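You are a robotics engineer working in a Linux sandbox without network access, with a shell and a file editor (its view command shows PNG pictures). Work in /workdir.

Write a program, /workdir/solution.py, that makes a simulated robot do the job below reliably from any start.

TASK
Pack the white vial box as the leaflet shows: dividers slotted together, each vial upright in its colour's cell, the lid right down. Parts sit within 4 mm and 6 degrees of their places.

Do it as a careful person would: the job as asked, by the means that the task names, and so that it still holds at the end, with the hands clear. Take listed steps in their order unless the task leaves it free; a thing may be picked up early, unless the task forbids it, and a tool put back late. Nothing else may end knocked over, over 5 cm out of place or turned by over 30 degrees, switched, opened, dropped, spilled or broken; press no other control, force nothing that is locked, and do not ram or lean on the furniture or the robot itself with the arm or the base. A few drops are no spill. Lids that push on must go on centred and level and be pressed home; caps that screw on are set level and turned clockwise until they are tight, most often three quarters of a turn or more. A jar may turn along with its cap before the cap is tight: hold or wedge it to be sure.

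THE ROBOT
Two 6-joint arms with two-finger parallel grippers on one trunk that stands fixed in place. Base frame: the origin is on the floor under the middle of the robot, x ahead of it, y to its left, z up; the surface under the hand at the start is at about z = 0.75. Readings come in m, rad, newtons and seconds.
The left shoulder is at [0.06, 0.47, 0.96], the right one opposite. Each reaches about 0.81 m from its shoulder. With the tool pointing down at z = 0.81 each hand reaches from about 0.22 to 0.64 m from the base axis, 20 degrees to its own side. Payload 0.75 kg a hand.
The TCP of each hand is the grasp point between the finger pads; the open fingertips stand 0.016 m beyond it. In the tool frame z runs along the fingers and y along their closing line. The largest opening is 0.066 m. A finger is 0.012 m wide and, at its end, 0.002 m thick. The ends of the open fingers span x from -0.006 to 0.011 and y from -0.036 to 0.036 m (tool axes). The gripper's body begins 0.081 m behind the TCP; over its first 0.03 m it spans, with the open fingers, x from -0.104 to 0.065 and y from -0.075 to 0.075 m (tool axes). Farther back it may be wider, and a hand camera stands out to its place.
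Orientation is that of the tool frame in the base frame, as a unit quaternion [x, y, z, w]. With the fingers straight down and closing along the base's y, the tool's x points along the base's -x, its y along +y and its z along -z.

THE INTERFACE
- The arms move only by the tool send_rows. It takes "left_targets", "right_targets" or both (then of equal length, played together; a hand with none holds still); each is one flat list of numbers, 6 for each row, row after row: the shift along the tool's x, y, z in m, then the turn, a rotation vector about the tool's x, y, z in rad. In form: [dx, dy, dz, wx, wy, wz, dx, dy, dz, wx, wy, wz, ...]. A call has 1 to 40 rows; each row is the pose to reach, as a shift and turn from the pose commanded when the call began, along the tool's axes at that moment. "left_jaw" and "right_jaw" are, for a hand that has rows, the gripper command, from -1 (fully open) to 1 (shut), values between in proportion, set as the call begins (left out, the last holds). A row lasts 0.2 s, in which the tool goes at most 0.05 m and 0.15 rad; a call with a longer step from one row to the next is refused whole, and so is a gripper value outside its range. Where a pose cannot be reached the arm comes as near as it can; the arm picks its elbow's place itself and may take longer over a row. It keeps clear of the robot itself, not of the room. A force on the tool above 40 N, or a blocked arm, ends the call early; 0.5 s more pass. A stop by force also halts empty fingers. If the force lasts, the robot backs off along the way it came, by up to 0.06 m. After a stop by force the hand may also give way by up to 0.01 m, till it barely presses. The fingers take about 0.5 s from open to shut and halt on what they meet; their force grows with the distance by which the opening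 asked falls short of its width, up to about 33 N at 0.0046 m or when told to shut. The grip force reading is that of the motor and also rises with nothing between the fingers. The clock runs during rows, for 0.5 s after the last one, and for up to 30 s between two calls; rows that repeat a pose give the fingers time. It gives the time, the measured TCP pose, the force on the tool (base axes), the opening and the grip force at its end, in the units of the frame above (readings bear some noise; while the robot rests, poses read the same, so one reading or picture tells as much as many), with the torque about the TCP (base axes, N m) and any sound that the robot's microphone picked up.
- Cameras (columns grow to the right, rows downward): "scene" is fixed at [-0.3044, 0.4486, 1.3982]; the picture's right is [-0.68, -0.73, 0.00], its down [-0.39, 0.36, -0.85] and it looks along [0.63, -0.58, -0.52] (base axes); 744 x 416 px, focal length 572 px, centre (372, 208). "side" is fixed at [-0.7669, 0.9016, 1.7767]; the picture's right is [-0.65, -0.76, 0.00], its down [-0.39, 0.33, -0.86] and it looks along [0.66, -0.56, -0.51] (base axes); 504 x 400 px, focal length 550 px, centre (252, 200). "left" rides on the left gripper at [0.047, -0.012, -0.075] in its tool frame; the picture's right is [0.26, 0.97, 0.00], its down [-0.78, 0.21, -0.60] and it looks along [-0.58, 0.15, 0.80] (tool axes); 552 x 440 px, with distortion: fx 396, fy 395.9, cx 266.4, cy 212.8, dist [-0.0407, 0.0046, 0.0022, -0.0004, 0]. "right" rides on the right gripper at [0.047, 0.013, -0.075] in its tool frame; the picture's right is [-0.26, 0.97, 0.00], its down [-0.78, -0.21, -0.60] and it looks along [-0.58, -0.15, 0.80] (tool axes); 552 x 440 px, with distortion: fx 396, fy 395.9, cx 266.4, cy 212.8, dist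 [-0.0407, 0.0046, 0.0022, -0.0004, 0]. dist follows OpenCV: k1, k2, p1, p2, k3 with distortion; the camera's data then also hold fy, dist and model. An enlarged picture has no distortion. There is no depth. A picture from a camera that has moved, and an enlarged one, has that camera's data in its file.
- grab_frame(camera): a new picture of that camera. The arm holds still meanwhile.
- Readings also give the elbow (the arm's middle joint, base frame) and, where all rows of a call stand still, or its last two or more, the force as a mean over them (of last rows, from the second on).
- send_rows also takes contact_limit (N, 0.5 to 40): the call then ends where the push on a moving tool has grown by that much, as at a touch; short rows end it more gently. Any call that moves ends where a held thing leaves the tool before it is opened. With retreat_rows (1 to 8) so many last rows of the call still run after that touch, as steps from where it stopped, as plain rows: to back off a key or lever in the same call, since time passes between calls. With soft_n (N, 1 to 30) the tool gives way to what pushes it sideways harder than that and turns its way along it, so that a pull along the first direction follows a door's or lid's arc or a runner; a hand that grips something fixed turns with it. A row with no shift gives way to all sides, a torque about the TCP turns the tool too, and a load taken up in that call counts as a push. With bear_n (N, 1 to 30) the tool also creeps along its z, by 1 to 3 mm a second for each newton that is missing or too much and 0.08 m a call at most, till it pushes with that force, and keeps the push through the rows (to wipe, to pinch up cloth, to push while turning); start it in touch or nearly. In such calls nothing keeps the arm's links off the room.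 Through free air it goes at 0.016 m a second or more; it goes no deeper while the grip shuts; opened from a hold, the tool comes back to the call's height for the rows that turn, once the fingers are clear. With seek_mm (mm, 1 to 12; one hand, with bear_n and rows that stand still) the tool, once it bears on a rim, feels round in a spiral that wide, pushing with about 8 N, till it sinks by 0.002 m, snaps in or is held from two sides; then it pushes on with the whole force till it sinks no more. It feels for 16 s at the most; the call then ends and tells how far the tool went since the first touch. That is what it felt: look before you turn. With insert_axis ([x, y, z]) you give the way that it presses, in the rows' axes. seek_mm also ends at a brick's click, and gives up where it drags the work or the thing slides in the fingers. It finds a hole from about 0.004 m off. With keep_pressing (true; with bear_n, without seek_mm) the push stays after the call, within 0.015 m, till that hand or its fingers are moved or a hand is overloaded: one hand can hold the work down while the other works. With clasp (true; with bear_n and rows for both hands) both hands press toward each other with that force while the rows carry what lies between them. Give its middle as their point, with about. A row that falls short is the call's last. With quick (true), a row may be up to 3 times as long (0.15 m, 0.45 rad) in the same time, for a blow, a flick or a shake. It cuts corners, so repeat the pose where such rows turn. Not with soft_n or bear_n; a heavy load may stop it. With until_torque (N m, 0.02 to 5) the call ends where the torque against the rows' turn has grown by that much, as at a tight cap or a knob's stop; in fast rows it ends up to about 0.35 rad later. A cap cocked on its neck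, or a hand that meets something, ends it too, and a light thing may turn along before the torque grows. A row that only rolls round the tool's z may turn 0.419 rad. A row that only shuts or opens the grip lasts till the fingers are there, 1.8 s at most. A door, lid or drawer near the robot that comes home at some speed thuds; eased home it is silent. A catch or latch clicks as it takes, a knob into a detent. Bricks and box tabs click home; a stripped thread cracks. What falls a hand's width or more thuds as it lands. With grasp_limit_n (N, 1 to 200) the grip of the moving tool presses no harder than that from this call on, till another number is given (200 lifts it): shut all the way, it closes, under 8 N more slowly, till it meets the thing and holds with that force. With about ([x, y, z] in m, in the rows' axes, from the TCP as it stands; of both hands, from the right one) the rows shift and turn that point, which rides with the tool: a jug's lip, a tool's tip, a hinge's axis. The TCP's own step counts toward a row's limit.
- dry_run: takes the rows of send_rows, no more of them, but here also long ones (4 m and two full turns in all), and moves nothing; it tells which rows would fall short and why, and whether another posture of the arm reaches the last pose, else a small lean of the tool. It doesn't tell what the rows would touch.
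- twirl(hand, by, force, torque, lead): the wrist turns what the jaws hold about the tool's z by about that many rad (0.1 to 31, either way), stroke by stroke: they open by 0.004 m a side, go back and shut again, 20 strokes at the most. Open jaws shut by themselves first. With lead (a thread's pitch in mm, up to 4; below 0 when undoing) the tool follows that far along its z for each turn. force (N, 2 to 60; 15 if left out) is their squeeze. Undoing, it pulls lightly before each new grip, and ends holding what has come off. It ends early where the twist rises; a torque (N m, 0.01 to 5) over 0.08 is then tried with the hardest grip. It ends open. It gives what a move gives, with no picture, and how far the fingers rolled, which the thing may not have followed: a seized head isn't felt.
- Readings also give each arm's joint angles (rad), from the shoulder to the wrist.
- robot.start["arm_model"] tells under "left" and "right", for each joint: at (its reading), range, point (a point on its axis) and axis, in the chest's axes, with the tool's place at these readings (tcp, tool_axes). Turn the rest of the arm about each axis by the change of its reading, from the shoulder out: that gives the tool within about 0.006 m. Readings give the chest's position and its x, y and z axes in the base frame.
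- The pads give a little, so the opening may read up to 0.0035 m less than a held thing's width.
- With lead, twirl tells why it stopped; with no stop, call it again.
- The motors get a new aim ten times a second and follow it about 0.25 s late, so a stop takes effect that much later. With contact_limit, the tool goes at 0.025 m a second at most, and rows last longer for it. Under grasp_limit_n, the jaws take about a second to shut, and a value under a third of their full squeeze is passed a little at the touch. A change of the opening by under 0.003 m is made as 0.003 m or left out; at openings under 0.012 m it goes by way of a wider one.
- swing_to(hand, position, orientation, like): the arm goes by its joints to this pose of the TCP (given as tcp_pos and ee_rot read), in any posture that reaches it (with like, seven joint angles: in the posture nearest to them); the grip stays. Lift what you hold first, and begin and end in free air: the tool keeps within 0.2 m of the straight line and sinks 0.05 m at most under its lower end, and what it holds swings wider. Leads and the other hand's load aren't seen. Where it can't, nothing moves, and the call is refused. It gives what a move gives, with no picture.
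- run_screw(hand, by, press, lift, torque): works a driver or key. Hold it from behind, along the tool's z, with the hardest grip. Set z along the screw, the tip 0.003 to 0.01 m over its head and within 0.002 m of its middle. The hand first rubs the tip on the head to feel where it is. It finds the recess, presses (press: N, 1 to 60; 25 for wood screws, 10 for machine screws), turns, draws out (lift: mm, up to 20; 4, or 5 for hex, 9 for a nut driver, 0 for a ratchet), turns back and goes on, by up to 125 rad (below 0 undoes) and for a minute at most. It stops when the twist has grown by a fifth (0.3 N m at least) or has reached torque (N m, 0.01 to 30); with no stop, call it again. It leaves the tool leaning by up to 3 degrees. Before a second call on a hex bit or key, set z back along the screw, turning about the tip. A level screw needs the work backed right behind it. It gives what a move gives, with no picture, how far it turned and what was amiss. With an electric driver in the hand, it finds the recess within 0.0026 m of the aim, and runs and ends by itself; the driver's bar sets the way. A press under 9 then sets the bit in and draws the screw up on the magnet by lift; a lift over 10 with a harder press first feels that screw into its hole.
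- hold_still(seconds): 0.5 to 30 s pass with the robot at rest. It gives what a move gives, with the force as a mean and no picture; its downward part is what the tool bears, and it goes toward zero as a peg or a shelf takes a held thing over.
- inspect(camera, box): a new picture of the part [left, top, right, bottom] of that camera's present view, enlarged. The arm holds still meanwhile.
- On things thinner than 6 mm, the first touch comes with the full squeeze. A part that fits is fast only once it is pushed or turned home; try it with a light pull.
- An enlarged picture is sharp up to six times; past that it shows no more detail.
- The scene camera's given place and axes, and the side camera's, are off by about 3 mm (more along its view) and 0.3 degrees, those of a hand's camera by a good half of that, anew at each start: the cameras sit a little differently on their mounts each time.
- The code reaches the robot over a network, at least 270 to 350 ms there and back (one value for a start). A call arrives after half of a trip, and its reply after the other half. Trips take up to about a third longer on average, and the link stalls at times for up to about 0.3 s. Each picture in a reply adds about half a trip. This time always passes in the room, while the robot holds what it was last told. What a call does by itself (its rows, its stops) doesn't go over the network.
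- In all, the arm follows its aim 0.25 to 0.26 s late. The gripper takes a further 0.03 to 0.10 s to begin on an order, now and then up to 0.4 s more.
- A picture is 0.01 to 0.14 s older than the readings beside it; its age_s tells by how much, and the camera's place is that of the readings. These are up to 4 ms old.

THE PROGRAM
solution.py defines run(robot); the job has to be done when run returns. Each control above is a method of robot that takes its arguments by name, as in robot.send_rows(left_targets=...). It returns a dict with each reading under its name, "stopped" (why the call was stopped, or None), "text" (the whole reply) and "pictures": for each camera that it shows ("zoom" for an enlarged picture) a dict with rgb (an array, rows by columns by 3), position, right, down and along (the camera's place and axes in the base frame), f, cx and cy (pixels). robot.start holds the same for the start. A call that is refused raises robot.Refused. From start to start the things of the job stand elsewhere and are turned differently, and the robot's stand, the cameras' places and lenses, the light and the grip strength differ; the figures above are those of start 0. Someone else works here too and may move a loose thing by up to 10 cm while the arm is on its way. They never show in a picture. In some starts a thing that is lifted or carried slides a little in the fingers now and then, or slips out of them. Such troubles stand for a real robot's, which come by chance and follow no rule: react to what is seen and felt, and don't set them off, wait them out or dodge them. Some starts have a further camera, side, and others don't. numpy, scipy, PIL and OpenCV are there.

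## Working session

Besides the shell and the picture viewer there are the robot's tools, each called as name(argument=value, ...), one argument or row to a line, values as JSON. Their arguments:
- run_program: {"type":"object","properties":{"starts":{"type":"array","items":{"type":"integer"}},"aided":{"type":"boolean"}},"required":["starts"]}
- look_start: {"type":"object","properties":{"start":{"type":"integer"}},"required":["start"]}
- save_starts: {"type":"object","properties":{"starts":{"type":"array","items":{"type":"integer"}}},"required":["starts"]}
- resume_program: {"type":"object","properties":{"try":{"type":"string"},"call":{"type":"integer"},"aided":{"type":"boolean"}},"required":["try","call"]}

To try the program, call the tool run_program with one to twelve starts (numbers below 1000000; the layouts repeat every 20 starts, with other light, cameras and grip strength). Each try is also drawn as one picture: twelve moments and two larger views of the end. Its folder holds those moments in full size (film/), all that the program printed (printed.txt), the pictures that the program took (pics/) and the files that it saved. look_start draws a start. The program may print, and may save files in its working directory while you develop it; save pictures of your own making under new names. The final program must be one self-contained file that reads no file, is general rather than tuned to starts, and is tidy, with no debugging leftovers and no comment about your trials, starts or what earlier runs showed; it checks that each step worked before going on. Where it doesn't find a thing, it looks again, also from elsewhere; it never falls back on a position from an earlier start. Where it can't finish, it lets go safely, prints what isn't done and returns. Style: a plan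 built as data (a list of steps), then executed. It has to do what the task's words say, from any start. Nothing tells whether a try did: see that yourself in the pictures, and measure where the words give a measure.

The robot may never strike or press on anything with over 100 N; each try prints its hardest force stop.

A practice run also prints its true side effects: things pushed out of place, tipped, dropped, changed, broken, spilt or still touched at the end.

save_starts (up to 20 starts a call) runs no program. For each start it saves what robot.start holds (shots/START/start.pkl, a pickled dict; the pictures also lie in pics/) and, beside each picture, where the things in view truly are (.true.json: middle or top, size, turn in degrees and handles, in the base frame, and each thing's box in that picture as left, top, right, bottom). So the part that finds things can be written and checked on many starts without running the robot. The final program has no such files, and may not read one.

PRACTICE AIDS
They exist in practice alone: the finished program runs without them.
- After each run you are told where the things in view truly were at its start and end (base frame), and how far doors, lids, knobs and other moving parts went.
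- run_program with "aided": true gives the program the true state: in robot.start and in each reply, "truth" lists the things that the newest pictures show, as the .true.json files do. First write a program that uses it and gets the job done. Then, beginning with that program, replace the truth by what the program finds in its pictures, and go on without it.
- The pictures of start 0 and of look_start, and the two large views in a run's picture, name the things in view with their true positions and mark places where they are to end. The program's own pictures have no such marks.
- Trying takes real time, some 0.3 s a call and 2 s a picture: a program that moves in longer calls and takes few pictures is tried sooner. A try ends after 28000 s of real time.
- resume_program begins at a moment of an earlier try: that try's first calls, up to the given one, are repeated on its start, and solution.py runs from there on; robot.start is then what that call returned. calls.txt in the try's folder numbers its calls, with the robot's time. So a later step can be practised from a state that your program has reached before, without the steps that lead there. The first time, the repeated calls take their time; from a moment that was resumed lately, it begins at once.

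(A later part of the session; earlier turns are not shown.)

View /workdir/shots/0/pics/000_scene.png

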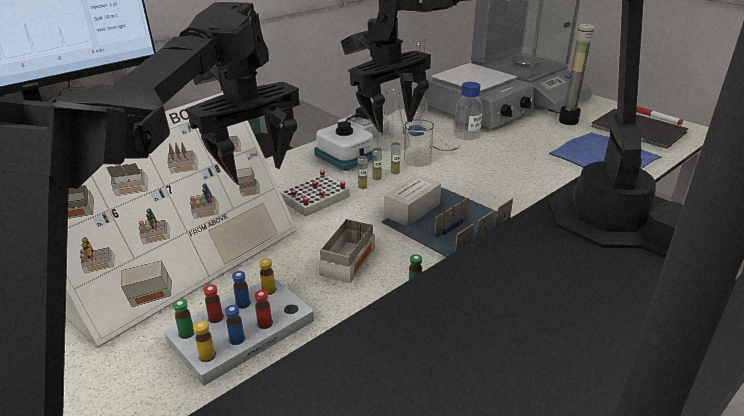

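```bash
cd /workdir; mkdir -p v; cat > mont.py <<'E'
import sys, cv2, numpy as np
def mont(ims, cols, out, labels=None):
    h=max(i.shape[0] for i in ims); w=max(i.shape[1] for i in ims)
    rows=(len(ims)+cols-1)//cols
    M=np.zeros((rows*h,cols*w,3),np.uint8)
    for k,i in enumerate(ims):
        r,c=divmod(k,cols); M[r*h:r*h+i.shape[0],c*w:c*w+i.shape[1]]=i
        if labels: cv2.putText(M,str(labels[k]),(c*w+4,r*h+18),0,0.6,(0,255,255),2)
    cv2.imwrite(out,M)
if __name__=='__main__':
    out=sys.argv[1]; cols=int(sys.argv[2]); sc=float(sys.argv[3])
    mont([cv2.resize(cv2.imread(f),None,fx=sc,fy=sc,interpolation=cv2.INTER_AREA if sc<1 else cv2.INTER_CUBIC) for f in sys.argv[4:]],cols,out,[f.split('/')[-1][:-4] for f in sys.argv[4:]])
E
python3 -c "
from mont import *
for a in (0,10):
    mont([cv2.imread(f'shots/{i}/pics/000_scene.png') for i in range(a,a+10)],2,f'v/sc{a}.png',list(range(a,a+10)))
"
python3 - <<'E'
import json,glob,pickle,numpy as np
for i in range(20):
    th={}
    for f in glob.glob(f'/workdir/shots/{i}/pics/*.true.json'):
        for t in json.load(open(f))['things']:
            th[(t['name'],tuple(t['centre']))]=t
    s=pickle.load(open(f'/workdir/shots/{i}/start.pkl','rb'))
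    print('==',i,list(s['pictures']),s['left_tcp_pos'],s['right_tcp_pos'],s['pictures']['scene']['position'],s['pictures']['scene']['f'])
    out=[]
    for k in sorted(th):
        t=th[k]
        if 'sealed' in t['name'] and t['foot_top_z'][0]>0.7525+0*1: out.append(f"{t['name'][0]}{t['centre'][:2]}")
        elif 'headspace' in t['name']: pass
        else: print('  ',t['name'],t['centre'],t['size'],t['yaw'],t['tilt'],t['foot_top_z'])
    print('  ',' '.join(out))
E
```

```text
== 0 ['scene', 'right', 'left', 'side'] [0.3435, 0.0813, 1.0251] [0.3612, -0.2088, 1.0057] [-0.3044  0.4486  1.3982] 571.5
   green sealed vial [0.216, -0.127, 0.789] [0.022, 0.022, 0.078] -88.0 0 [0.75, 0.828]
   long card divider [0.303, -0.325, 0.78] [0.105, 0.002, 0.05] -87.0 0 [0.755, 0.805]
   short card divider [0.236, -0.282, 0.78] [0.051, 0.002, 0.05] -87.0 0 [0.755, 0.805]
   short card divider [0.239, -0.348, 0.78] [0.051, 0.002, 0.05] -87.0 0 [0.755, 0.805]
   short card divider [0.242, -0.414, 0.78] [0.051, 0.002, 0.05] -87.0 0 [0.755, 0.805]
   vial stand [0.34, 0.14, 0.761] [0.2, 0.12, 0.022] -90.0 0 [0.75, 0.772]
   white box lid [0.405, -0.317, 0.78] [0.116, 0.062, 0.051] -83.0 0 [0.755, 0.806]
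   white vial box [0.365, -0.104, 0.778] [0.116, 0.062, 0.056] -65.0 0 [0.75, 0.806]
   b[0.308, 0.165] b[0.372, 0.115] g[0.372, 0.215] r[0.308, 0.115] r[0.372, 0.165] y[0.308, 0.215] y[0.372, 0.065]
== 1 ['scene', 'right', 'left', 'side'] [0.3404, 0.0945, 1.0421] [0.3157, -0.1585, 1.0328] [ 0.8727 -1.1844  2.0532] 571.5
   divider holder [0.382, -0.34, 0.759] [0.2, 0.22, 0.019] -69.0 0 [0.75, 0.769]
   green sealed vial [0.322, -0.125, 0.789] [0.022, 0.022, 0.078] -166.0 0 [0.75, 0.828]
   long card divider [0.365, -0.325, 0.78] [0.105, 0.002, 0.05] -69.0 0 [0.755, 0.805]
   short card divider [0.288, -0.305, 0.78] [0.051, 0.002, 0.05] -69.0 0 [0.755, 0.805]
   short card divider [0.312, -0.367, 0.78] [0.051, 0.002, 0.05] -69.0 0 [0.755, 0.805]
   short card divider [0.335, -0.429, 0.78] [0.051, 0.002, 0.05] -69.0 0 [0.755, 0.805]
   vial stand [0.39, 0.14, 0.761] [0.2, 0.12, 0.022] -90.0 0 [0.75, 0.772]
   white box lid [0.473, -0.29, 0.78] [0.116, 0.062, 0.051] -18.0 0 [0.755, 0.806]
   white vial box [0.419, -0.129, 0.778] [0.116, 0.062, 0.056] -78.0 0 [0.75, 0.806]
   b[0.358, 0.165] b[0.422, 0.115] g[0.422, 0.215] r[0.358, 0.115] r[0.422, 0.165] y[0.358, 0.215] y[0.422, 0.065]
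== 2 ['scene', 'right', 'left', 'side'] [0.3495, 0.0511, 1.0253] [0.4393, -0.319, 1.004] [-0.2153  0.5367  1.3843] 571.5
   green sealed vial [0.216, -0.067, 0.789] [0.022, 0.022, 0.078] 136.0 0 [0.75, 0.828]
   long card divider [0.322, -0.368, 0.78] [0.105, 0.002, 0.05] -93.0 0 [0.755, 0.805]
   short card divider [0.254, -0.451, 0.78] [0.051, 0.002, 0.05] -93.0 0 [0.755, 0.805]
   short card divider [0.257, -0.385, 0.78] [0.051, 0.002, 0.05] -93.0 0 [0.755, 0.805]
   short card divider [0.26, -0.319, 0.78] [0.051, 0.002, 0.05] -93.0 0 [0.755, 0.805]
   white box lid [0.431, -0.38, 0.78] [0.116, 0.062, 0.051] -105.0 0 [0.755, 0.806]
   white vial box [0.371, -0.168, 0.778] [0.116, 0.062, 0.056] -75.0 0 [0.75, 0.806]
   yellow sealed vial [0.355, -0.023, 0.789] [0.022, 0.022, 0.078] 152.0 0 [0.75, 0.828]
   b[0.308, 0.115] b[0.372, 0.065] g[0.372, 0.165] r[0.308, 0.065] r[0.372, 0.115] y[0.308, 0.165]
== 3 ['scene', 'right', 'left', 'side'] [0.3698, 0.1932, 1.0006] [0.3378, -0.1012, 1.0008] [-0.2747 -0.481   1.5111] 571.5
   green sealed vial [0.236, 0.064, 0.789] [0.022, 0.022, 0.078] -6.0 0 [0.75, 0.828]
   green sealed vial [0.324, 0.372, 0.789] [0.022, 0.022, 0.078] 143.0 0 [0.75, 0.828]
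   long card divider [0.315, -0.268, 0.78] [0.105, 0.002, 0.05] -96.0 0 [0.755, 0.805]
   short card divider [0.242, -0.347, 0.78] [0.051, 0.002, 0.05] -96.0 0 [0.755, 0.805]
   short card divider [0.248, -0.281, 0.78] [0.051, 0.002, 0.05] -96.0 0 [0.755, 0.805]
   short card divider [0.254, -0.216, 0.78] [0.051, 0.002, 0.05] -96.0 0 [0.755, 0.805]
   vial box leaflet [0.58, 0.23, 0.883] [0.42, 0.193, 0.265] -94.0 0 [0.75, 1.015]
   vial stand [0.34, 0.19, 0.761] [0.2, 0.12, 0.022] -90.0 0 [0.75, 0.772]
   white box lid [0.49, -0.211, 0.775] [0.116, 0.062, 0.051] 91.0 0 [0.75, 0.801]
   white vial box [0.366, -0.039, 0.778] [0.116, 0.062, 0.056] -94.0 0 [0.75, 0.806]
   yellow sealed vial [0.28, 0.029, 0.789] [0.022, 0.022, 0.078] -179.0 0 [0.75, 0.828]
   b[0.308, 0.215] b[0.372, 0.165] r[0.308, 0.165] r[0.372, 0.215] y[0.308, 0.265]
== 4 ['scene', 'right', 'left', 'side'] [0.3192, 0.1523, 1.0315] [0.3334, -0.1143, 1.0419] [ 0.8601 -0.3669  1.5428] 499.7
   green sealed vial [0.35, 0.366, 0.789] [0.022, 0.022, 0.078] -157.0 0 [0.75, 0.828]
   long card divider [0.322, -0.275, 0.78] [0.105, 0.002, 0.05] -84.0 0 [0.755, 0.805]
   short card divider [0.253, -0.235, 0.78] [0.051, 0.002, 0.05] -84.0 0 [0.755, 0.805]
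   short card divider [0.26, -0.301, 0.78] [0.051, 0.002, 0.05] -84.0 0 [0.755, 0.805]
   short card divider [0.266, -0.367, 0.78] [0.051, 0.002, 0.05] -84.0 0 [0.755, 0.805]
   vial box leaflet [0.589, 0.204, 0.883] [0.42, 0.193, 0.265] -96.0 0 [0.75, 1.015]
   vial stand [0.34, 0.19, 0.761] [0.2, 0.12, 0.022] -90.0 0 [0.75, 0.772]
   white box lid [0.422, -0.276, 0.78] [0.116, 0.062, 0.051] -106.0 0 [0.755, 0.806]
   white vial box [0.367, -0.06, 0.778] [0.116, 0.062, 0.056] -107.0 0 [0.75, 0.806]
   yellow sealed vial [0.306, 0.04, 0.789] [0.022, 0.022, 0.078] 103.0 0 [0.75, 0.828]
   b[0.308, 0.215] b[0.372, 0.165] g[0.308, 0.115] r[0.308, 0.165] r[0.372, 0.215] y[0.308, 0.265]
== 5 ['scene', 'right', 'left', 'side'] [0.3523, 0.0082, 0.969] [0.4358, -0.4125, 1.0128] [-0.314   0.2422  1.9581] 571.5
   long card divider [0.362, -0.41, 0.78] [0.105, 0.002, 0.05] -82.0 0 [0.755, 0.805]
   short card divider [0.291, -0.374, 0.78] [0.051, 0.002, 0.05] -82.0 0 [0.755, 0.805]
   short card divider [0.301, -0.439, 0.78] [0.051, 0.002, 0.05] -82.0 0 [0.755, 0.805]
   short card divider [0.31, -0.505, 0.78] [0.051, 0.002, 0.05] -82.0 0 [0.755, 0.805]
   vial stand [0.39, 0.04, 0.761] [0.2, 0.12, 0.022] -90.0 0 [0.75, 0.772]
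   white box lid [0.493, -0.366, 0.78] [0.116, 0.062, 0.051] 169.0 4 [0.75, 0.809]
   white vial box [0.42, -0.2, 0.778] [0.116, 0.062, 0.056] -90.0 0 [0.75, 0.806]
   yellow sealed vial [0.301, -0.137, 0.789] [0.022, 0.022, 0.078] 163.0 0 [0.75, 0.828]
   b[0.358, 0.065] b[0.422, 0.015] g[0.358, -0.035] g[0.422, 0.115] r[0.358, 0.015] r[0.422, 0.065] y[0.358, 0.115]
== 6 ['scene', 'right', 'left', 'side'] [0.3429, 0.0819, 0.9708] [0.4071, -0.2721, 1.0435] [ 0.7569 -0.4903  1.6438] 424.6
   divider holder [0.392, -0.335, 0.759] [0.2, 0.22, 0.019] -86.0 0 [0.75, 0.769]
   green sealed vial [0.285, 0.196, 0.789] [0.022, 0.022, 0.078] -177.0 0 [0.75, 0.828]
   green sealed vial [0.402, -0.007, 0.789] [0.022, 0.022, 0.078] 9.0 0 [0.75, 0.828]
   long card divider [0.381, -0.316, 0.78] [0.105, 0.002, 0.05] -86.0 0 [0.755, 0.805]
   short card divider [0.313, -0.274, 0.78] [0.051, 0.002, 0.05] -86.0 0 [0.755, 0.805]
   short card divider [0.318, -0.34, 0.78] [0.051, 0.002, 0.05] -86.0 0 [0.755, 0.805]
   short card divider [0.322, -0.406, 0.78] [0.051, 0.002, 0.05] -86.0 0 [0.755, 0.805]
   vial stand [0.39, 0.14, 0.761] [0.2, 0.12, 0.022] -90.0 0 [0.75, 0.772]
   white box lid [0.509, -0.371, 0.78] [0.116, 0.062, 0.051] -20.0 4 [0.75, 0.811]
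   white vial box [0.419, -0.115, 0.778] [0.116, 0.062, 0.056] -74.0 0 [0.75, 0.806]
   b[0.358, 0.165] b[0.422, 0.115] r[0.358, 0.115] r[0.422, 0.165] y[0.358, 0.215] y[0.422, 0.065]
== 7 ['scene', 'right', 'left', 'side'] [0.363, 0.2067, 0.998] [0.3854, -0.1572, 0.9715] [-0.2343 -0.5836  1.4915] 571.5
   green sealed vial [0.263, 0.05, 0.789] [0.022, 0.022, 0.078] -52.0 0 [0.75, 0.828]
   long card divider [0.306, -0.267, 0.78] [0.105, 0.002, 0.05] -86.0 0 [0.755, 0.805]
   short card divider [0.238, -0.226, 0.78] [0.051, 0.002, 0.05] -86.0 0 [0.755, 0.805]
   short card divider [0.243, -0.292, 0.78] [0.051, 0.002, 0.05] -86.0 0 [0.755, 0.805]
   short card divider [0.248, -0.358, 0.78] [0.051, 0.002, 0.05] -86.0 0 [0.755, 0.805]
   vial stand [0.34, 0.19, 0.761] [0.2, 0.12, 0.022] -90.0 0 [0.75, 0.772]
   white box lid [0.401, -0.243, 0.78] [0.116, 0.062, 0.051] 23.0 0 [0.755, 0.806]
   white vial box [0.372, -0.061, 0.778] [0.116, 0.062, 0.056] -79.0 0 [0.75, 0.806]
   b[0.308, 0.215] b[0.372, 0.165] g[0.372, 0.265] r[0.308, 0.165] r[0.372, 0.215] y[0.308, 0.265] y[0.372, 0.115]
== 8 ['scene', 'right', 'left', 'side'] [0.2878, -0.0047, 1.0315] [0.3017, -0.3274, 1.0541] [0.1241 0.6358 1.9063] 571.5
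   divider holder [0.355, -0.444, 0.759] [0.2, 0.22, 0.019] -114.0 0 [0.75, 0.769]
   long card divider [0.354, -0.421, 0.78] [0.105, 0.002, 0.05] -114.0 0 [0.755, 0.805]
   short card divider [0.26, -0.474, 0.78] [0.051, 0.002, 0.05] -114.0 0 [0.755, 0.805]
   short card divider [0.286, -0.413, 0.78] [0.051, 0.002, 0.05] -114.0 0 [0.755, 0.805]
   short card divider [0.313, -0.353, 0.78] [0.051, 0.002, 0.05] -114.0 0 [0.755, 0.805]
   vial stand [0.39, 0.04, 0.761] [0.2, 0.12, 0.022] -90.0 0 [0.75, 0.772]
   white box lid [0.445, -0.481, 0.78] [0.116, 0.062, 0.051] 57.0 0 [0.755, 0.806]
   white vial box [0.423, -0.21, 0.778] [0.116, 0.062, 0.056] -91.0 0 [0.75, 0.806]
   yellow sealed vial [0.415, -0.096, 0.789] [0.022, 0.022, 0.078] 68.0 0 [0.75, 0.828]
   b[0.358, 0.065] b[0.422, 0.015] g[0.358, -0.035] g[0.422, 0.115] r[0.358, 0.015] r[0.422, 0.065] y[0.358, 0.115]
== 9 ['scene', 'right', 'left', 'side'] [0.3203, 0.1501, 1.026] [0.2712, -0.0993, 1.054] [ 0.6022 -0.8017  1.9037] 571.5
   green sealed vial [0.222, 0.002, 0.789] [0.022, 0.022, 0.078] 88.0 0 [0.75, 0.828]
   long card divider [0.327, -0.271, 0.78] [0.105, 0.002, 0.05] -88.0 0 [0.755, 0.805]
   short card divider [0.261, -0.227, 0.78] [0.051, 0.002, 0.05] -88.0 0 [0.755, 0.805]
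   short card divider [0.263, -0.293, 0.78] [0.051, 0.002, 0.05] -88.0 0 [0.755, 0.805]
   short card divider [0.264, -0.359, 0.78] [0.051, 0.002, 0.05] -88.0 0 [0.755, 0.805]
   vial box leaflet [0.608, 0.221, 0.883] [0.42, 0.193, 0.265] -99.0 0 [0.75, 1.015]
   vial stand [0.34, 0.19, 0.761] [0.2, 0.12, 0.022] -90.0 0 [0.75, 0.772]
   white box lid [0.461, -0.264, 0.779] [0.116, 0.062, 0.051] 118.0 4 [0.75, 0.809]
   white vial box [0.372, -0.082, 0.778] [0.116, 0.062, 0.056] -112.0 0 [0.75, 0.806]
   b[0.308, 0.215] b[0.372, 0.165] g[0.372, 0.265] r[0.308, 0.165] r[0.372, 0.215] y[0.308, 0.265] y[0.372, 0.115]
== 10 ['scene', 'right', 'left', 'side'] [0.2998, 0.1892, 1.0857] [0.3417, -0.0839, 0.9708] [0.1461 0.8225 1.4135] 571.5
   divider holder [0.348, -0.238, 0.759] [0.2, 0.22, 0.019] -85.0 0 [0.75, 0.769]
   green sealed vial [0.279, 0.109, 0.789] [0.022, 0.022, 0.078] -152.0 0 [0.75, 0.828]
   green sealed vial [0.369, 0.354, 0.789] [0.022, 0.022, 0.078] 104.0 0 [0.75, 0.828]
   long card divider [0.336, -0.219, 0.78] [0.105, 0.002, 0.05] -85.0 0 [0.755, 0.805]
   short card divider [0.267, -0.18, 0.78] [0.051, 0.002, 0.05] -85.0 0 [0.755, 0.805]
   short card divider [0.274, -0.245, 0.78] [0.051, 0.002, 0.05] -85.0 0 [0.755, 0.805]
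   vial cap [0.554, -0.093, 0.782] [0.012, 0.012, 0.007] -90.0 0 [0.779, 0.786]
   vial cap [0.554, -0.05, 0.782] [0.012, 0.012, 0.007] -90.0 0 [0.779, 0.786]
   white box lid [0.464, -0.231, 0.78] [0.116, 0.062, 0.051] 33.0 4 [0.75, 0.81]
   white vial box [0.368, 0.0, 0.778] [0.116, 0.062, 0.056] -108.0 0 [0.75, 0.806]
   b[0.308, 0.265] b[0.372, 0.215] r[0.308, 0.215] r[0.372, 0.265] y[0.308, 0.315] y[0.372, 0.165]
== 11 ['scene', 'right', 'left', 'side'] [0.2993, 0.1903, 1.0851] [0.3315, -0.1185, 1.0362] [-0.1381 -0.3504  1.5504] 541.8
   divider holder [0.421, -0.248, 0.759] [0.2, 0.22, 0.019] -98.0 0 [0.75, 0.769]
   green sealed vial [0.436, 0.124, 0.789] [0.022, 0.022, 0.078] -113.0 0 [0.75, 0.828]
   green sealed vial [0.475, 0.44, 0.789] [0.022, 0.022, 0.078] 3.0 0 [0.75, 0.828]
   long card divider [0.414, -0.227, 0.78] [0.105, 0.002, 0.05] -98.0 0 [0.755, 0.805]
   short card divider [0.338, -0.302, 0.78] [0.051, 0.002, 0.05] -98.0 0 [0.755, 0.805]
   short card divider [0.347, -0.237, 0.78] [0.051, 0.002, 0.05] -98.0 0 [0.755, 0.805]
   short card divider [0.357, -0.172, 0.78] [0.051, 0.002, 0.05] -98.0 0 [0.755, 0.805]
   vial stand [0.44, 0.24, 0.761] [0.2, 0.12, 0.022] -90.0 0 [0.75, 0.772]
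   white box lid [0.547, -0.18, 0.779] [0.116, 0.062, 0.051] 35.0 3 [0.75, 0.809]
   white vial box [0.471, -0.011, 0.778] [0.116, 0.062, 0.056] -96.0 0 [0.75, 0.806]
   b[0.408, 0.265] b[0.472, 0.215] r[0.408, 0.215] r[0.472, 0.265] y[0.408, 0.315] y[0.472, 0.165]
== 12 ['scene', 'right', 'left', 'side'] [0.2706, 0.1025, 1.0575] [0.3828, -0.1652, 0.9715] [0.5028 0.7753 1.4118] 453.8
   divider holder [0.392, -0.285, 0.759] [0.2, 0.22, 0.019] -92.0 0 [0.75, 0.769]
   green sealed vial [0.235, -0.028, 0.789] [0.022, 0.022, 0.078] -139.0 0 [0.75, 0.828]
   long card divider [0.383, -0.265, 0.78] [0.105, 0.002, 0.05] -92.0 0 [0.755, 0.805]
   short card divider [0.315, -0.349, 0.78] [0.051, 0.002, 0.05] -92.0 0 [0.755, 0.805]
   short card divider [0.317, -0.283, 0.78] [0.051, 0.002, 0.05] -92.0 0 [0.755, 0.805]
   short card divider [0.319, -0.217, 0.78] [0.051, 0.002, 0.05] -92.0 0 [0.755, 0.805]
   white box lid [0.531, -0.299, 0.779] [0.116, 0.062, 0.051] -107.0 4 [0.75, 0.807]
   white vial box [0.419, -0.063, 0.778] [0.116, 0.062, 0.056] -95.0 0 [0.75, 0.806]
   yellow sealed vial [0.413, 0.059, 0.789] [0.022, 0.022, 0.078] 67.0 0 [0.75, 0.828]
   b[0.358, 0.215] b[0.422, 0.165] g[0.422, 0.265] r[0.358, 0.165] r[0.422, 0.215] y[0.358, 0.265]
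== 13 ['scene', 'right', 'left', 'side'] [0.325, 0.1393, 1.0284] [0.2973, -0.1913, 1.0965] [ 0.2356 -0.8724  1.3895] 507.3
   green sealed vial [0.317, -0.092, 0.789] [0.022, 0.022, 0.078] 111.0 0 [0.75, 0.828]
   long card divider [0.365, -0.322, 0.78] [0.105, 0.002, 0.05] -84.0 0 [0.755, 0.805]
   short card divider [0.296, -0.283, 0.78] [0.051, 0.002, 0.05] -84.0 0 [0.755, 0.805]
   short card divider [0.303, -0.348, 0.78] [0.051, 0.002, 0.05] -84.0 0 [0.755, 0.805]
   short card divider [0.31, -0.414, 0.78] [0.051, 0.002, 0.05] -84.0 0 [0.755, 0.805]
   vial box leaflet [0.613, 0.178, 0.883] [0.42, 0.193, 0.265] -91.0 0 [0.75, 1.015]
   vial stand [0.39, 0.14, 0.761] [0.2, 0.12, 0.022] -90.0 0 [0.75, 0.772]
   white box lid [0.506, -0.373, 0.779] [0.116, 0.062, 0.051] 118.0 5 [0.75, 0.809]
   white vial box [0.416, -0.093, 0.778] [0.116, 0.062, 0.056] -84.0 0 [0.75, 0.806]
   b[0.358, 0.165] b[0.422, 0.115] g[0.422, 0.215] r[0.358, 0.115] r[0.422, 0.165] y[0.358, 0.215] y[0.422, 0.065]
== 14 ['scene', 'right', 'left', 'side'] [0.3396, 0.0969, 1.0263] [0.3031, -0.1827, 1.085] [ 0.8934 -0.4885  1.4783] 476.9
   green sealed vial [0.295, -0.105, 0.789] [0.022, 0.022, 0.078] -141.0 0 [0.75, 0.828]
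   green sealed vial [0.354, 0.254, 0.789] [0.022, 0.022, 0.078] -146.0 0 [0.75, 0.828]
   long card divider [0.313, -0.325, 0.78] [0.105, 0.002, 0.05] -90.0 0 [0.755, 0.805]
   short card divider [0.248, -0.41, 0.78] [0.051, 0.002, 0.05] -90.0 0 [0.755, 0.805]
   short card divider [0.248, -0.344, 0.78] [0.051, 0.002, 0.05] -90.0 0 [0.755, 0.805]
   short card divider [0.248, -0.278, 0.78] [0.051, 0.002, 0.05] -90.0 0 [0.755, 0.805]
   vial box leaflet [0.606, 0.147, 0.883] [0.42, 0.193, 0.265] -94.0 0 [0.75, 1.015]
   vial stand [0.34, 0.14, 0.761] [0.2, 0.12, 0.022] -90.0 0 [0.75, 0.772]
   white box lid [0.449, -0.349, 0.78] [0.116, 0.062, 0.051] 143.0 4 [0.75, 0.809]
   white vial box [0.37, -0.1, 0.778] [0.116, 0.062, 0.056] -90.0 0 [0.75, 0.806]
   b[0.308, 0.165] b[0.372, 0.115] r[0.308, 0.115] r[0.372, 0.165] y[0.308, 0.215] y[0.372, 0.065]
== 15 ['scene', 'right', 'left', 'side'] [0.3501, 0.0398, 1.0059] [0.3808, -0.343, 1.0076] [0.8627 0.7405 1.6707] 571.5
   long card divider [0.318, -0.361, 0.78] [0.105, 0.002, 0.05] -94.0 0 [0.755, 0.805]
   short card divider [0.248, -0.443, 0.78] [0.051, 0.002, 0.05] -94.0 0 [0.755, 0.805]
   short card divider [0.252, -0.377, 0.78] [0.051, 0.002, 0.05] -94.0 0 [0.755, 0.805]
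   short card divider [0.257, -0.311, 0.78] [0.051, 0.002, 0.05] -94.0 0 [0.755, 0.805]
   vial stand [0.34, 0.09, 0.761] [0.2, 0.12, 0.022] -90.0 0 [0.75, 0.772]
   white box lid [0.431, -0.346, 0.78] [0.116, 0.062, 0.051] 48.0 0 [0.755, 0.806]
   white vial box [0.367, -0.175, 0.778] [0.116, 0.062, 0.056] -66.0 0 [0.75, 0.806]
   b[0.308, 0.115] b[0.372, 0.065] g[0.308, 0.015] g[0.372, 0.165] r[0.308, 0.065] r[0.372, 0.115] y[0.308, 0.165] y[0.372, 0.015]
== 16 ['scene', 'right', 'left', 'side'] [0.4607, 0.3347, 0.9996] [0.3393, -0.0924, 0.9708] [ 0.9569 -0.1077  1.5127] 571.5
   divider holder [0.316, -0.241, 0.759] [0.2, 0.22, 0.019] -97.0 0 [0.75, 0.769]
   green sealed vial [0.229, 0.015, 0.789] [0.022, 0.022, 0.078] 134.0 0 [0.75, 0.828]
   green sealed vial [0.348, 0.381, 0.789] [0.022, 0.022, 0.078] 130.0 0 [0.75, 0.828]
   long card divider [0.308, -0.22, 0.78] [0.105, 0.002, 0.05] -97.0 0 [0.755, 0.805]
   short card divider [0.233, -0.298, 0.78] [0.051, 0.002, 0.05] -97.0 0 [0.755, 0.805]
   short card divider [0.241, -0.233, 0.78] [0.051, 0.002, 0.05] -97.0 0 [0.755, 0.805]
   short card divider [0.249, -0.167, 0.78] [0.051, 0.002, 0.05] -97.0 0 [0.755, 0.805]
   vial box leaflet [0.573, 0.285, 0.883] [0.42, 0.193, 0.265] -81.0 0 [0.75, 1.015]
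   white box lid [0.434, -0.291, 0.779] [0.116, 0.062, 0.051] 98.0 5 [0.75, 0.809]
   white vial box [0.369, -0.025, 0.778] [0.116, 0.062, 0.056] -75.0 0 [0.75, 0.806]
   b[0.308, 0.265] b[0.372, 0.215] r[0.308, 0.215] r[0.372, 0.265] y[0.308, 0.315] y[0.372, 0.165]
== 17 ['scene', 'right', 'left', 'side'] [0.3817, 0.1689, 0.9717] [0.2739, -0.0904, 1.0678] [ 0.1668 -0.7682  1.4906] 558.9
   green sealed vial [0.359, 0.055, 0.789] [0.022, 0.022, 0.078] 33.0 0 [0.75, 0.828]
   long card divider [0.356, -0.273, 0.78] [0.105, 0.002, 0.05] -104.0 0 [0.755, 0.805]
   short card divider [0.272, -0.341, 0.78] [0.051, 0.002, 0.05] -104.0 0 [0.755, 0.805]
   short card divider [0.288, -0.277, 0.78] [0.051, 0.002, 0.05] -104.0 0 [0.755, 0.805]
   short card divider [0.304, -0.213, 0.78] [0.051, 0.002, 0.05] -104.0 0 [0.755, 0.805]
   vial box leaflet [0.64, 0.208, 0.883] [0.42, 0.193, 0.265] -83.0 0 [0.75, 1.015]
   vial stand [0.39, 0.19, 0.761] [0.2, 0.12, 0.022] -90.0 0 [0.75, 0.772]
   white box lid [0.48, -0.353, 0.779] [0.116, 0.062, 0.051] 69.0 5 [0.75, 0.808]
   white vial box [0.418, -0.049, 0.778] [0.116, 0.062, 0.056] -86.0 0 [0.75, 0.806]
   b[0.358, 0.215] b[0.422, 0.165] g[0.422, 0.265] r[0.358, 0.165] r[0.422, 0.215] y[0.358, 0.265] y[0.422, 0.115]
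== 18 ['scene', 'right', 'left', 'side'] [0.284, 0.0562, 1.0489] [0.3269, -0.3013, 0.9961] [ 0.7069 -0.5968  1.6147] 488.2
   divider holder [0.316, -0.382, 0.759] [0.2, 0.22, 0.019] -85.0 0 [0.75, 0.769]
   green sealed vial [0.304, -0.054, 0.789] [0.022, 0.022, 0.078] 56.0 0 [0.75, 0.828]
   green sealed vial [0.373, 0.225, 0.789] [0.022, 0.022, 0.078] 154.0 0 [0.75, 0.828]
   long card divider [0.304, -0.363, 0.78] [0.105, 0.002, 0.05] -85.0 0 [0.755, 0.805]
   short card divider [0.235, -0.322, 0.78] [0.051, 0.002, 0.05] -85.0 0 [0.755, 0.805]
   short card divider [0.241, -0.388, 0.78] [0.051, 0.002, 0.05] -85.0 0 [0.755, 0.805]
   short card divider [0.247, -0.454, 0.78] [0.051, 0.002, 0.05] -85.0 0 [0.755, 0.805]
   vial stand [0.338, 0.083, 0.761] [0.2, 0.12, 0.022] -92.0 0 [0.75, 0.772]
   white box lid [0.405, -0.352, 0.78] [0.116, 0.062, 0.051] -156.0 0 [0.755, 0.806]
   white vial box [0.367, -0.148, 0.778] [0.116, 0.062, 0.056] -91.0 0 [0.75, 0.806]
   b[0.307, 0.109] b[0.369, 0.057] r[0.305, 0.059] r[0.371, 0.107] y[0.309, 0.159] y[0.368, 0.007]
== 19 ['scene', 'right', 'left', 'side'] [0.3235, 0.1438, 1.015] [0.3632, -0.2066, 1.0473] [ 0.7984 -0.5603  1.4408] 519.3
   green sealed vial [0.301, -0.094, 0.761] [0.022, 0.022, 0.078] 98.0 90 [0.745, 0.777]
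   green sealed vial [0.345, 0.252, 0.789] [0.022, 0.022, 0.078] -84.0 0 [0.75, 0.828]
   long card divider [0.308, -0.313, 0.78] [0.105, 0.002, 0.05] -95.0 0 [0.755, 0.805]
   short card divider [0.235, -0.392, 0.78] [0.051, 0.002, 0.05] -95.0 0 [0.755, 0.805]
   short card divider [0.241, -0.327, 0.78] [0.051, 0.002, 0.05] -95.0 0 [0.755, 0.805]
   short card divider [0.247, -0.261, 0.78] [0.051, 0.002, 0.05] -95.0 0 [0.755, 0.805]
   vial stand [0.34, 0.14, 0.761] [0.2, 0.12, 0.022] -90.0 0 [0.75, 0.772]
   white box lid [0.426, -0.298, 0.78] [0.116, 0.062, 0.051] 97.0 8 [0.75, 0.809]
   white vial box [0.375, -0.097, 0.778] [0.116, 0.062, 0.056] -80.0 0 [0.75, 0.806]
   b[0.308, 0.165] b[0.372, 0.115] r[0.308, 0.115] r[0.372, 0.165] y[0.308, 0.215] y[0.372, 0.065]
```

View /workdir/v/sc0.png

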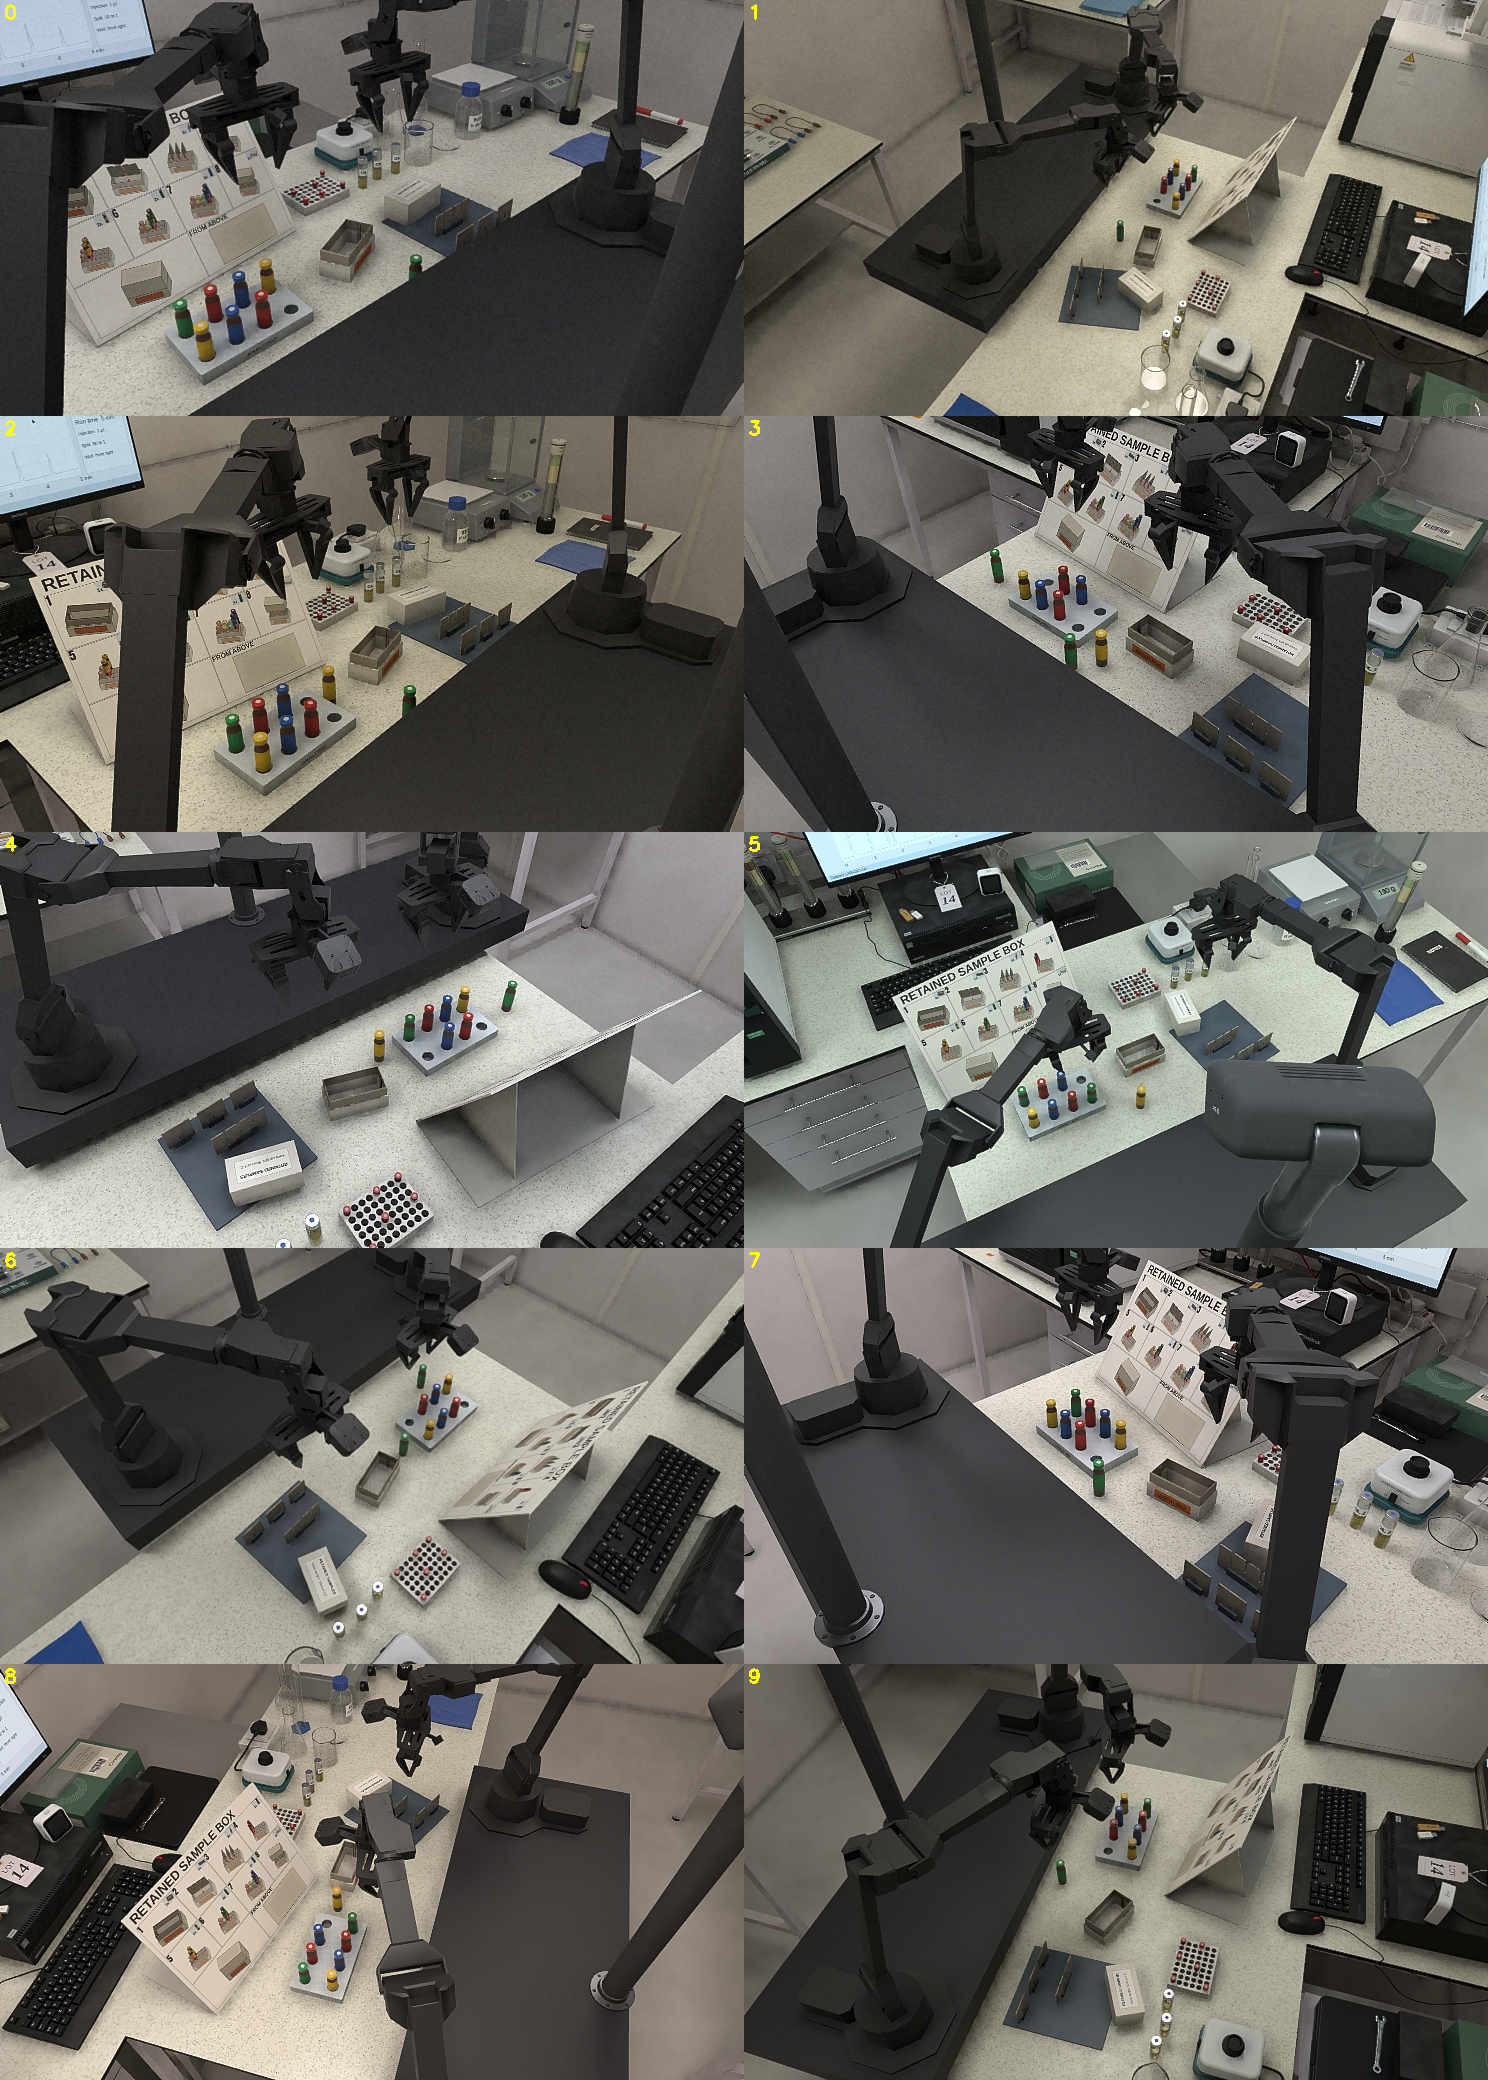

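View /workdir/v/sc10.png

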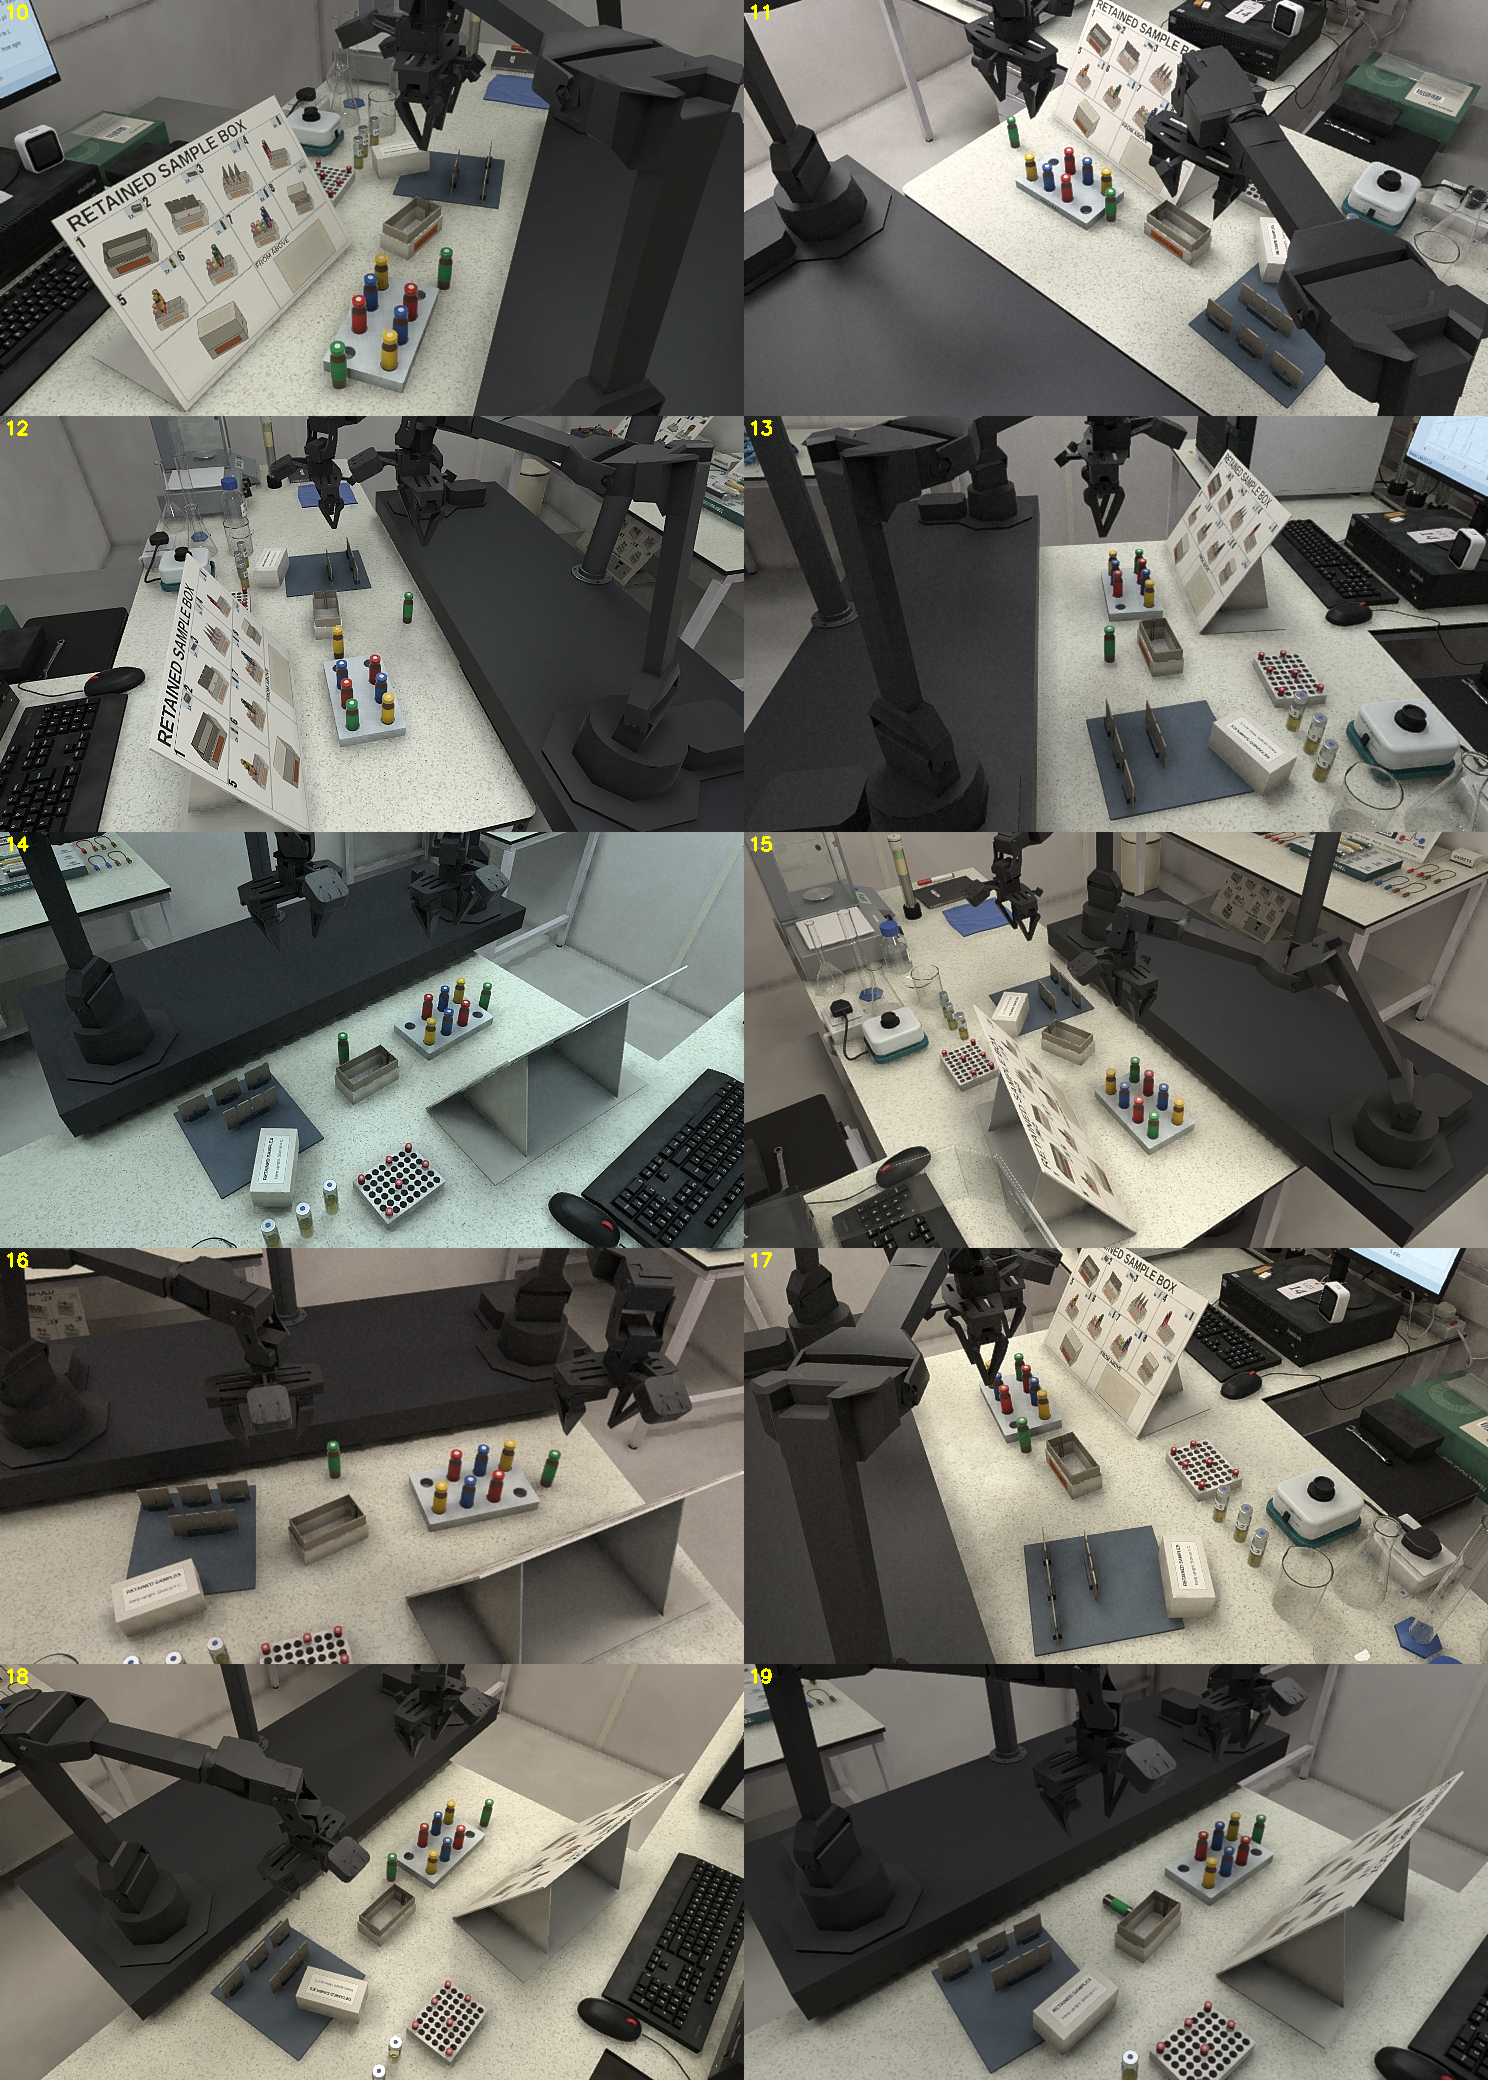

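```bash
cd /workdir; cat > solution.py <<'E'
import numpy as np, cv2
def run(robot):
    print(robot.start.keys())
    for name,cam,box in [('a','scene',[40,80,360,410]),('b','scene',[90,150,260,290]),('c','scene',[200,110,340,250]),('d','scene',[140,230,340,370]),('e','scene',[360,130,510,270])]:
        r=robot.inspect(camera=cam,box=box)
        p=r['pictures']['zoom']
        print(r['text'],{k:(v.shape if k=='rgb' else v) for k,v in p.items()})
    r=robot.grab_frame(camera='right')
    print(r['text'], r.get('truth'))
    r=robot.inspect(camera='right',box=[100,0,300,160])
    p=r['pictures']['zoom']
    print(r['text'],{k:(v.shape if k=='rgb' else v) for k,v in p.items()})
    r=robot.send_rows(right_targets=[0,0,0.01,0,0,0])
    print(r['text'],list(r['pictures']),list(r))
E
```

```text
(no output)
```

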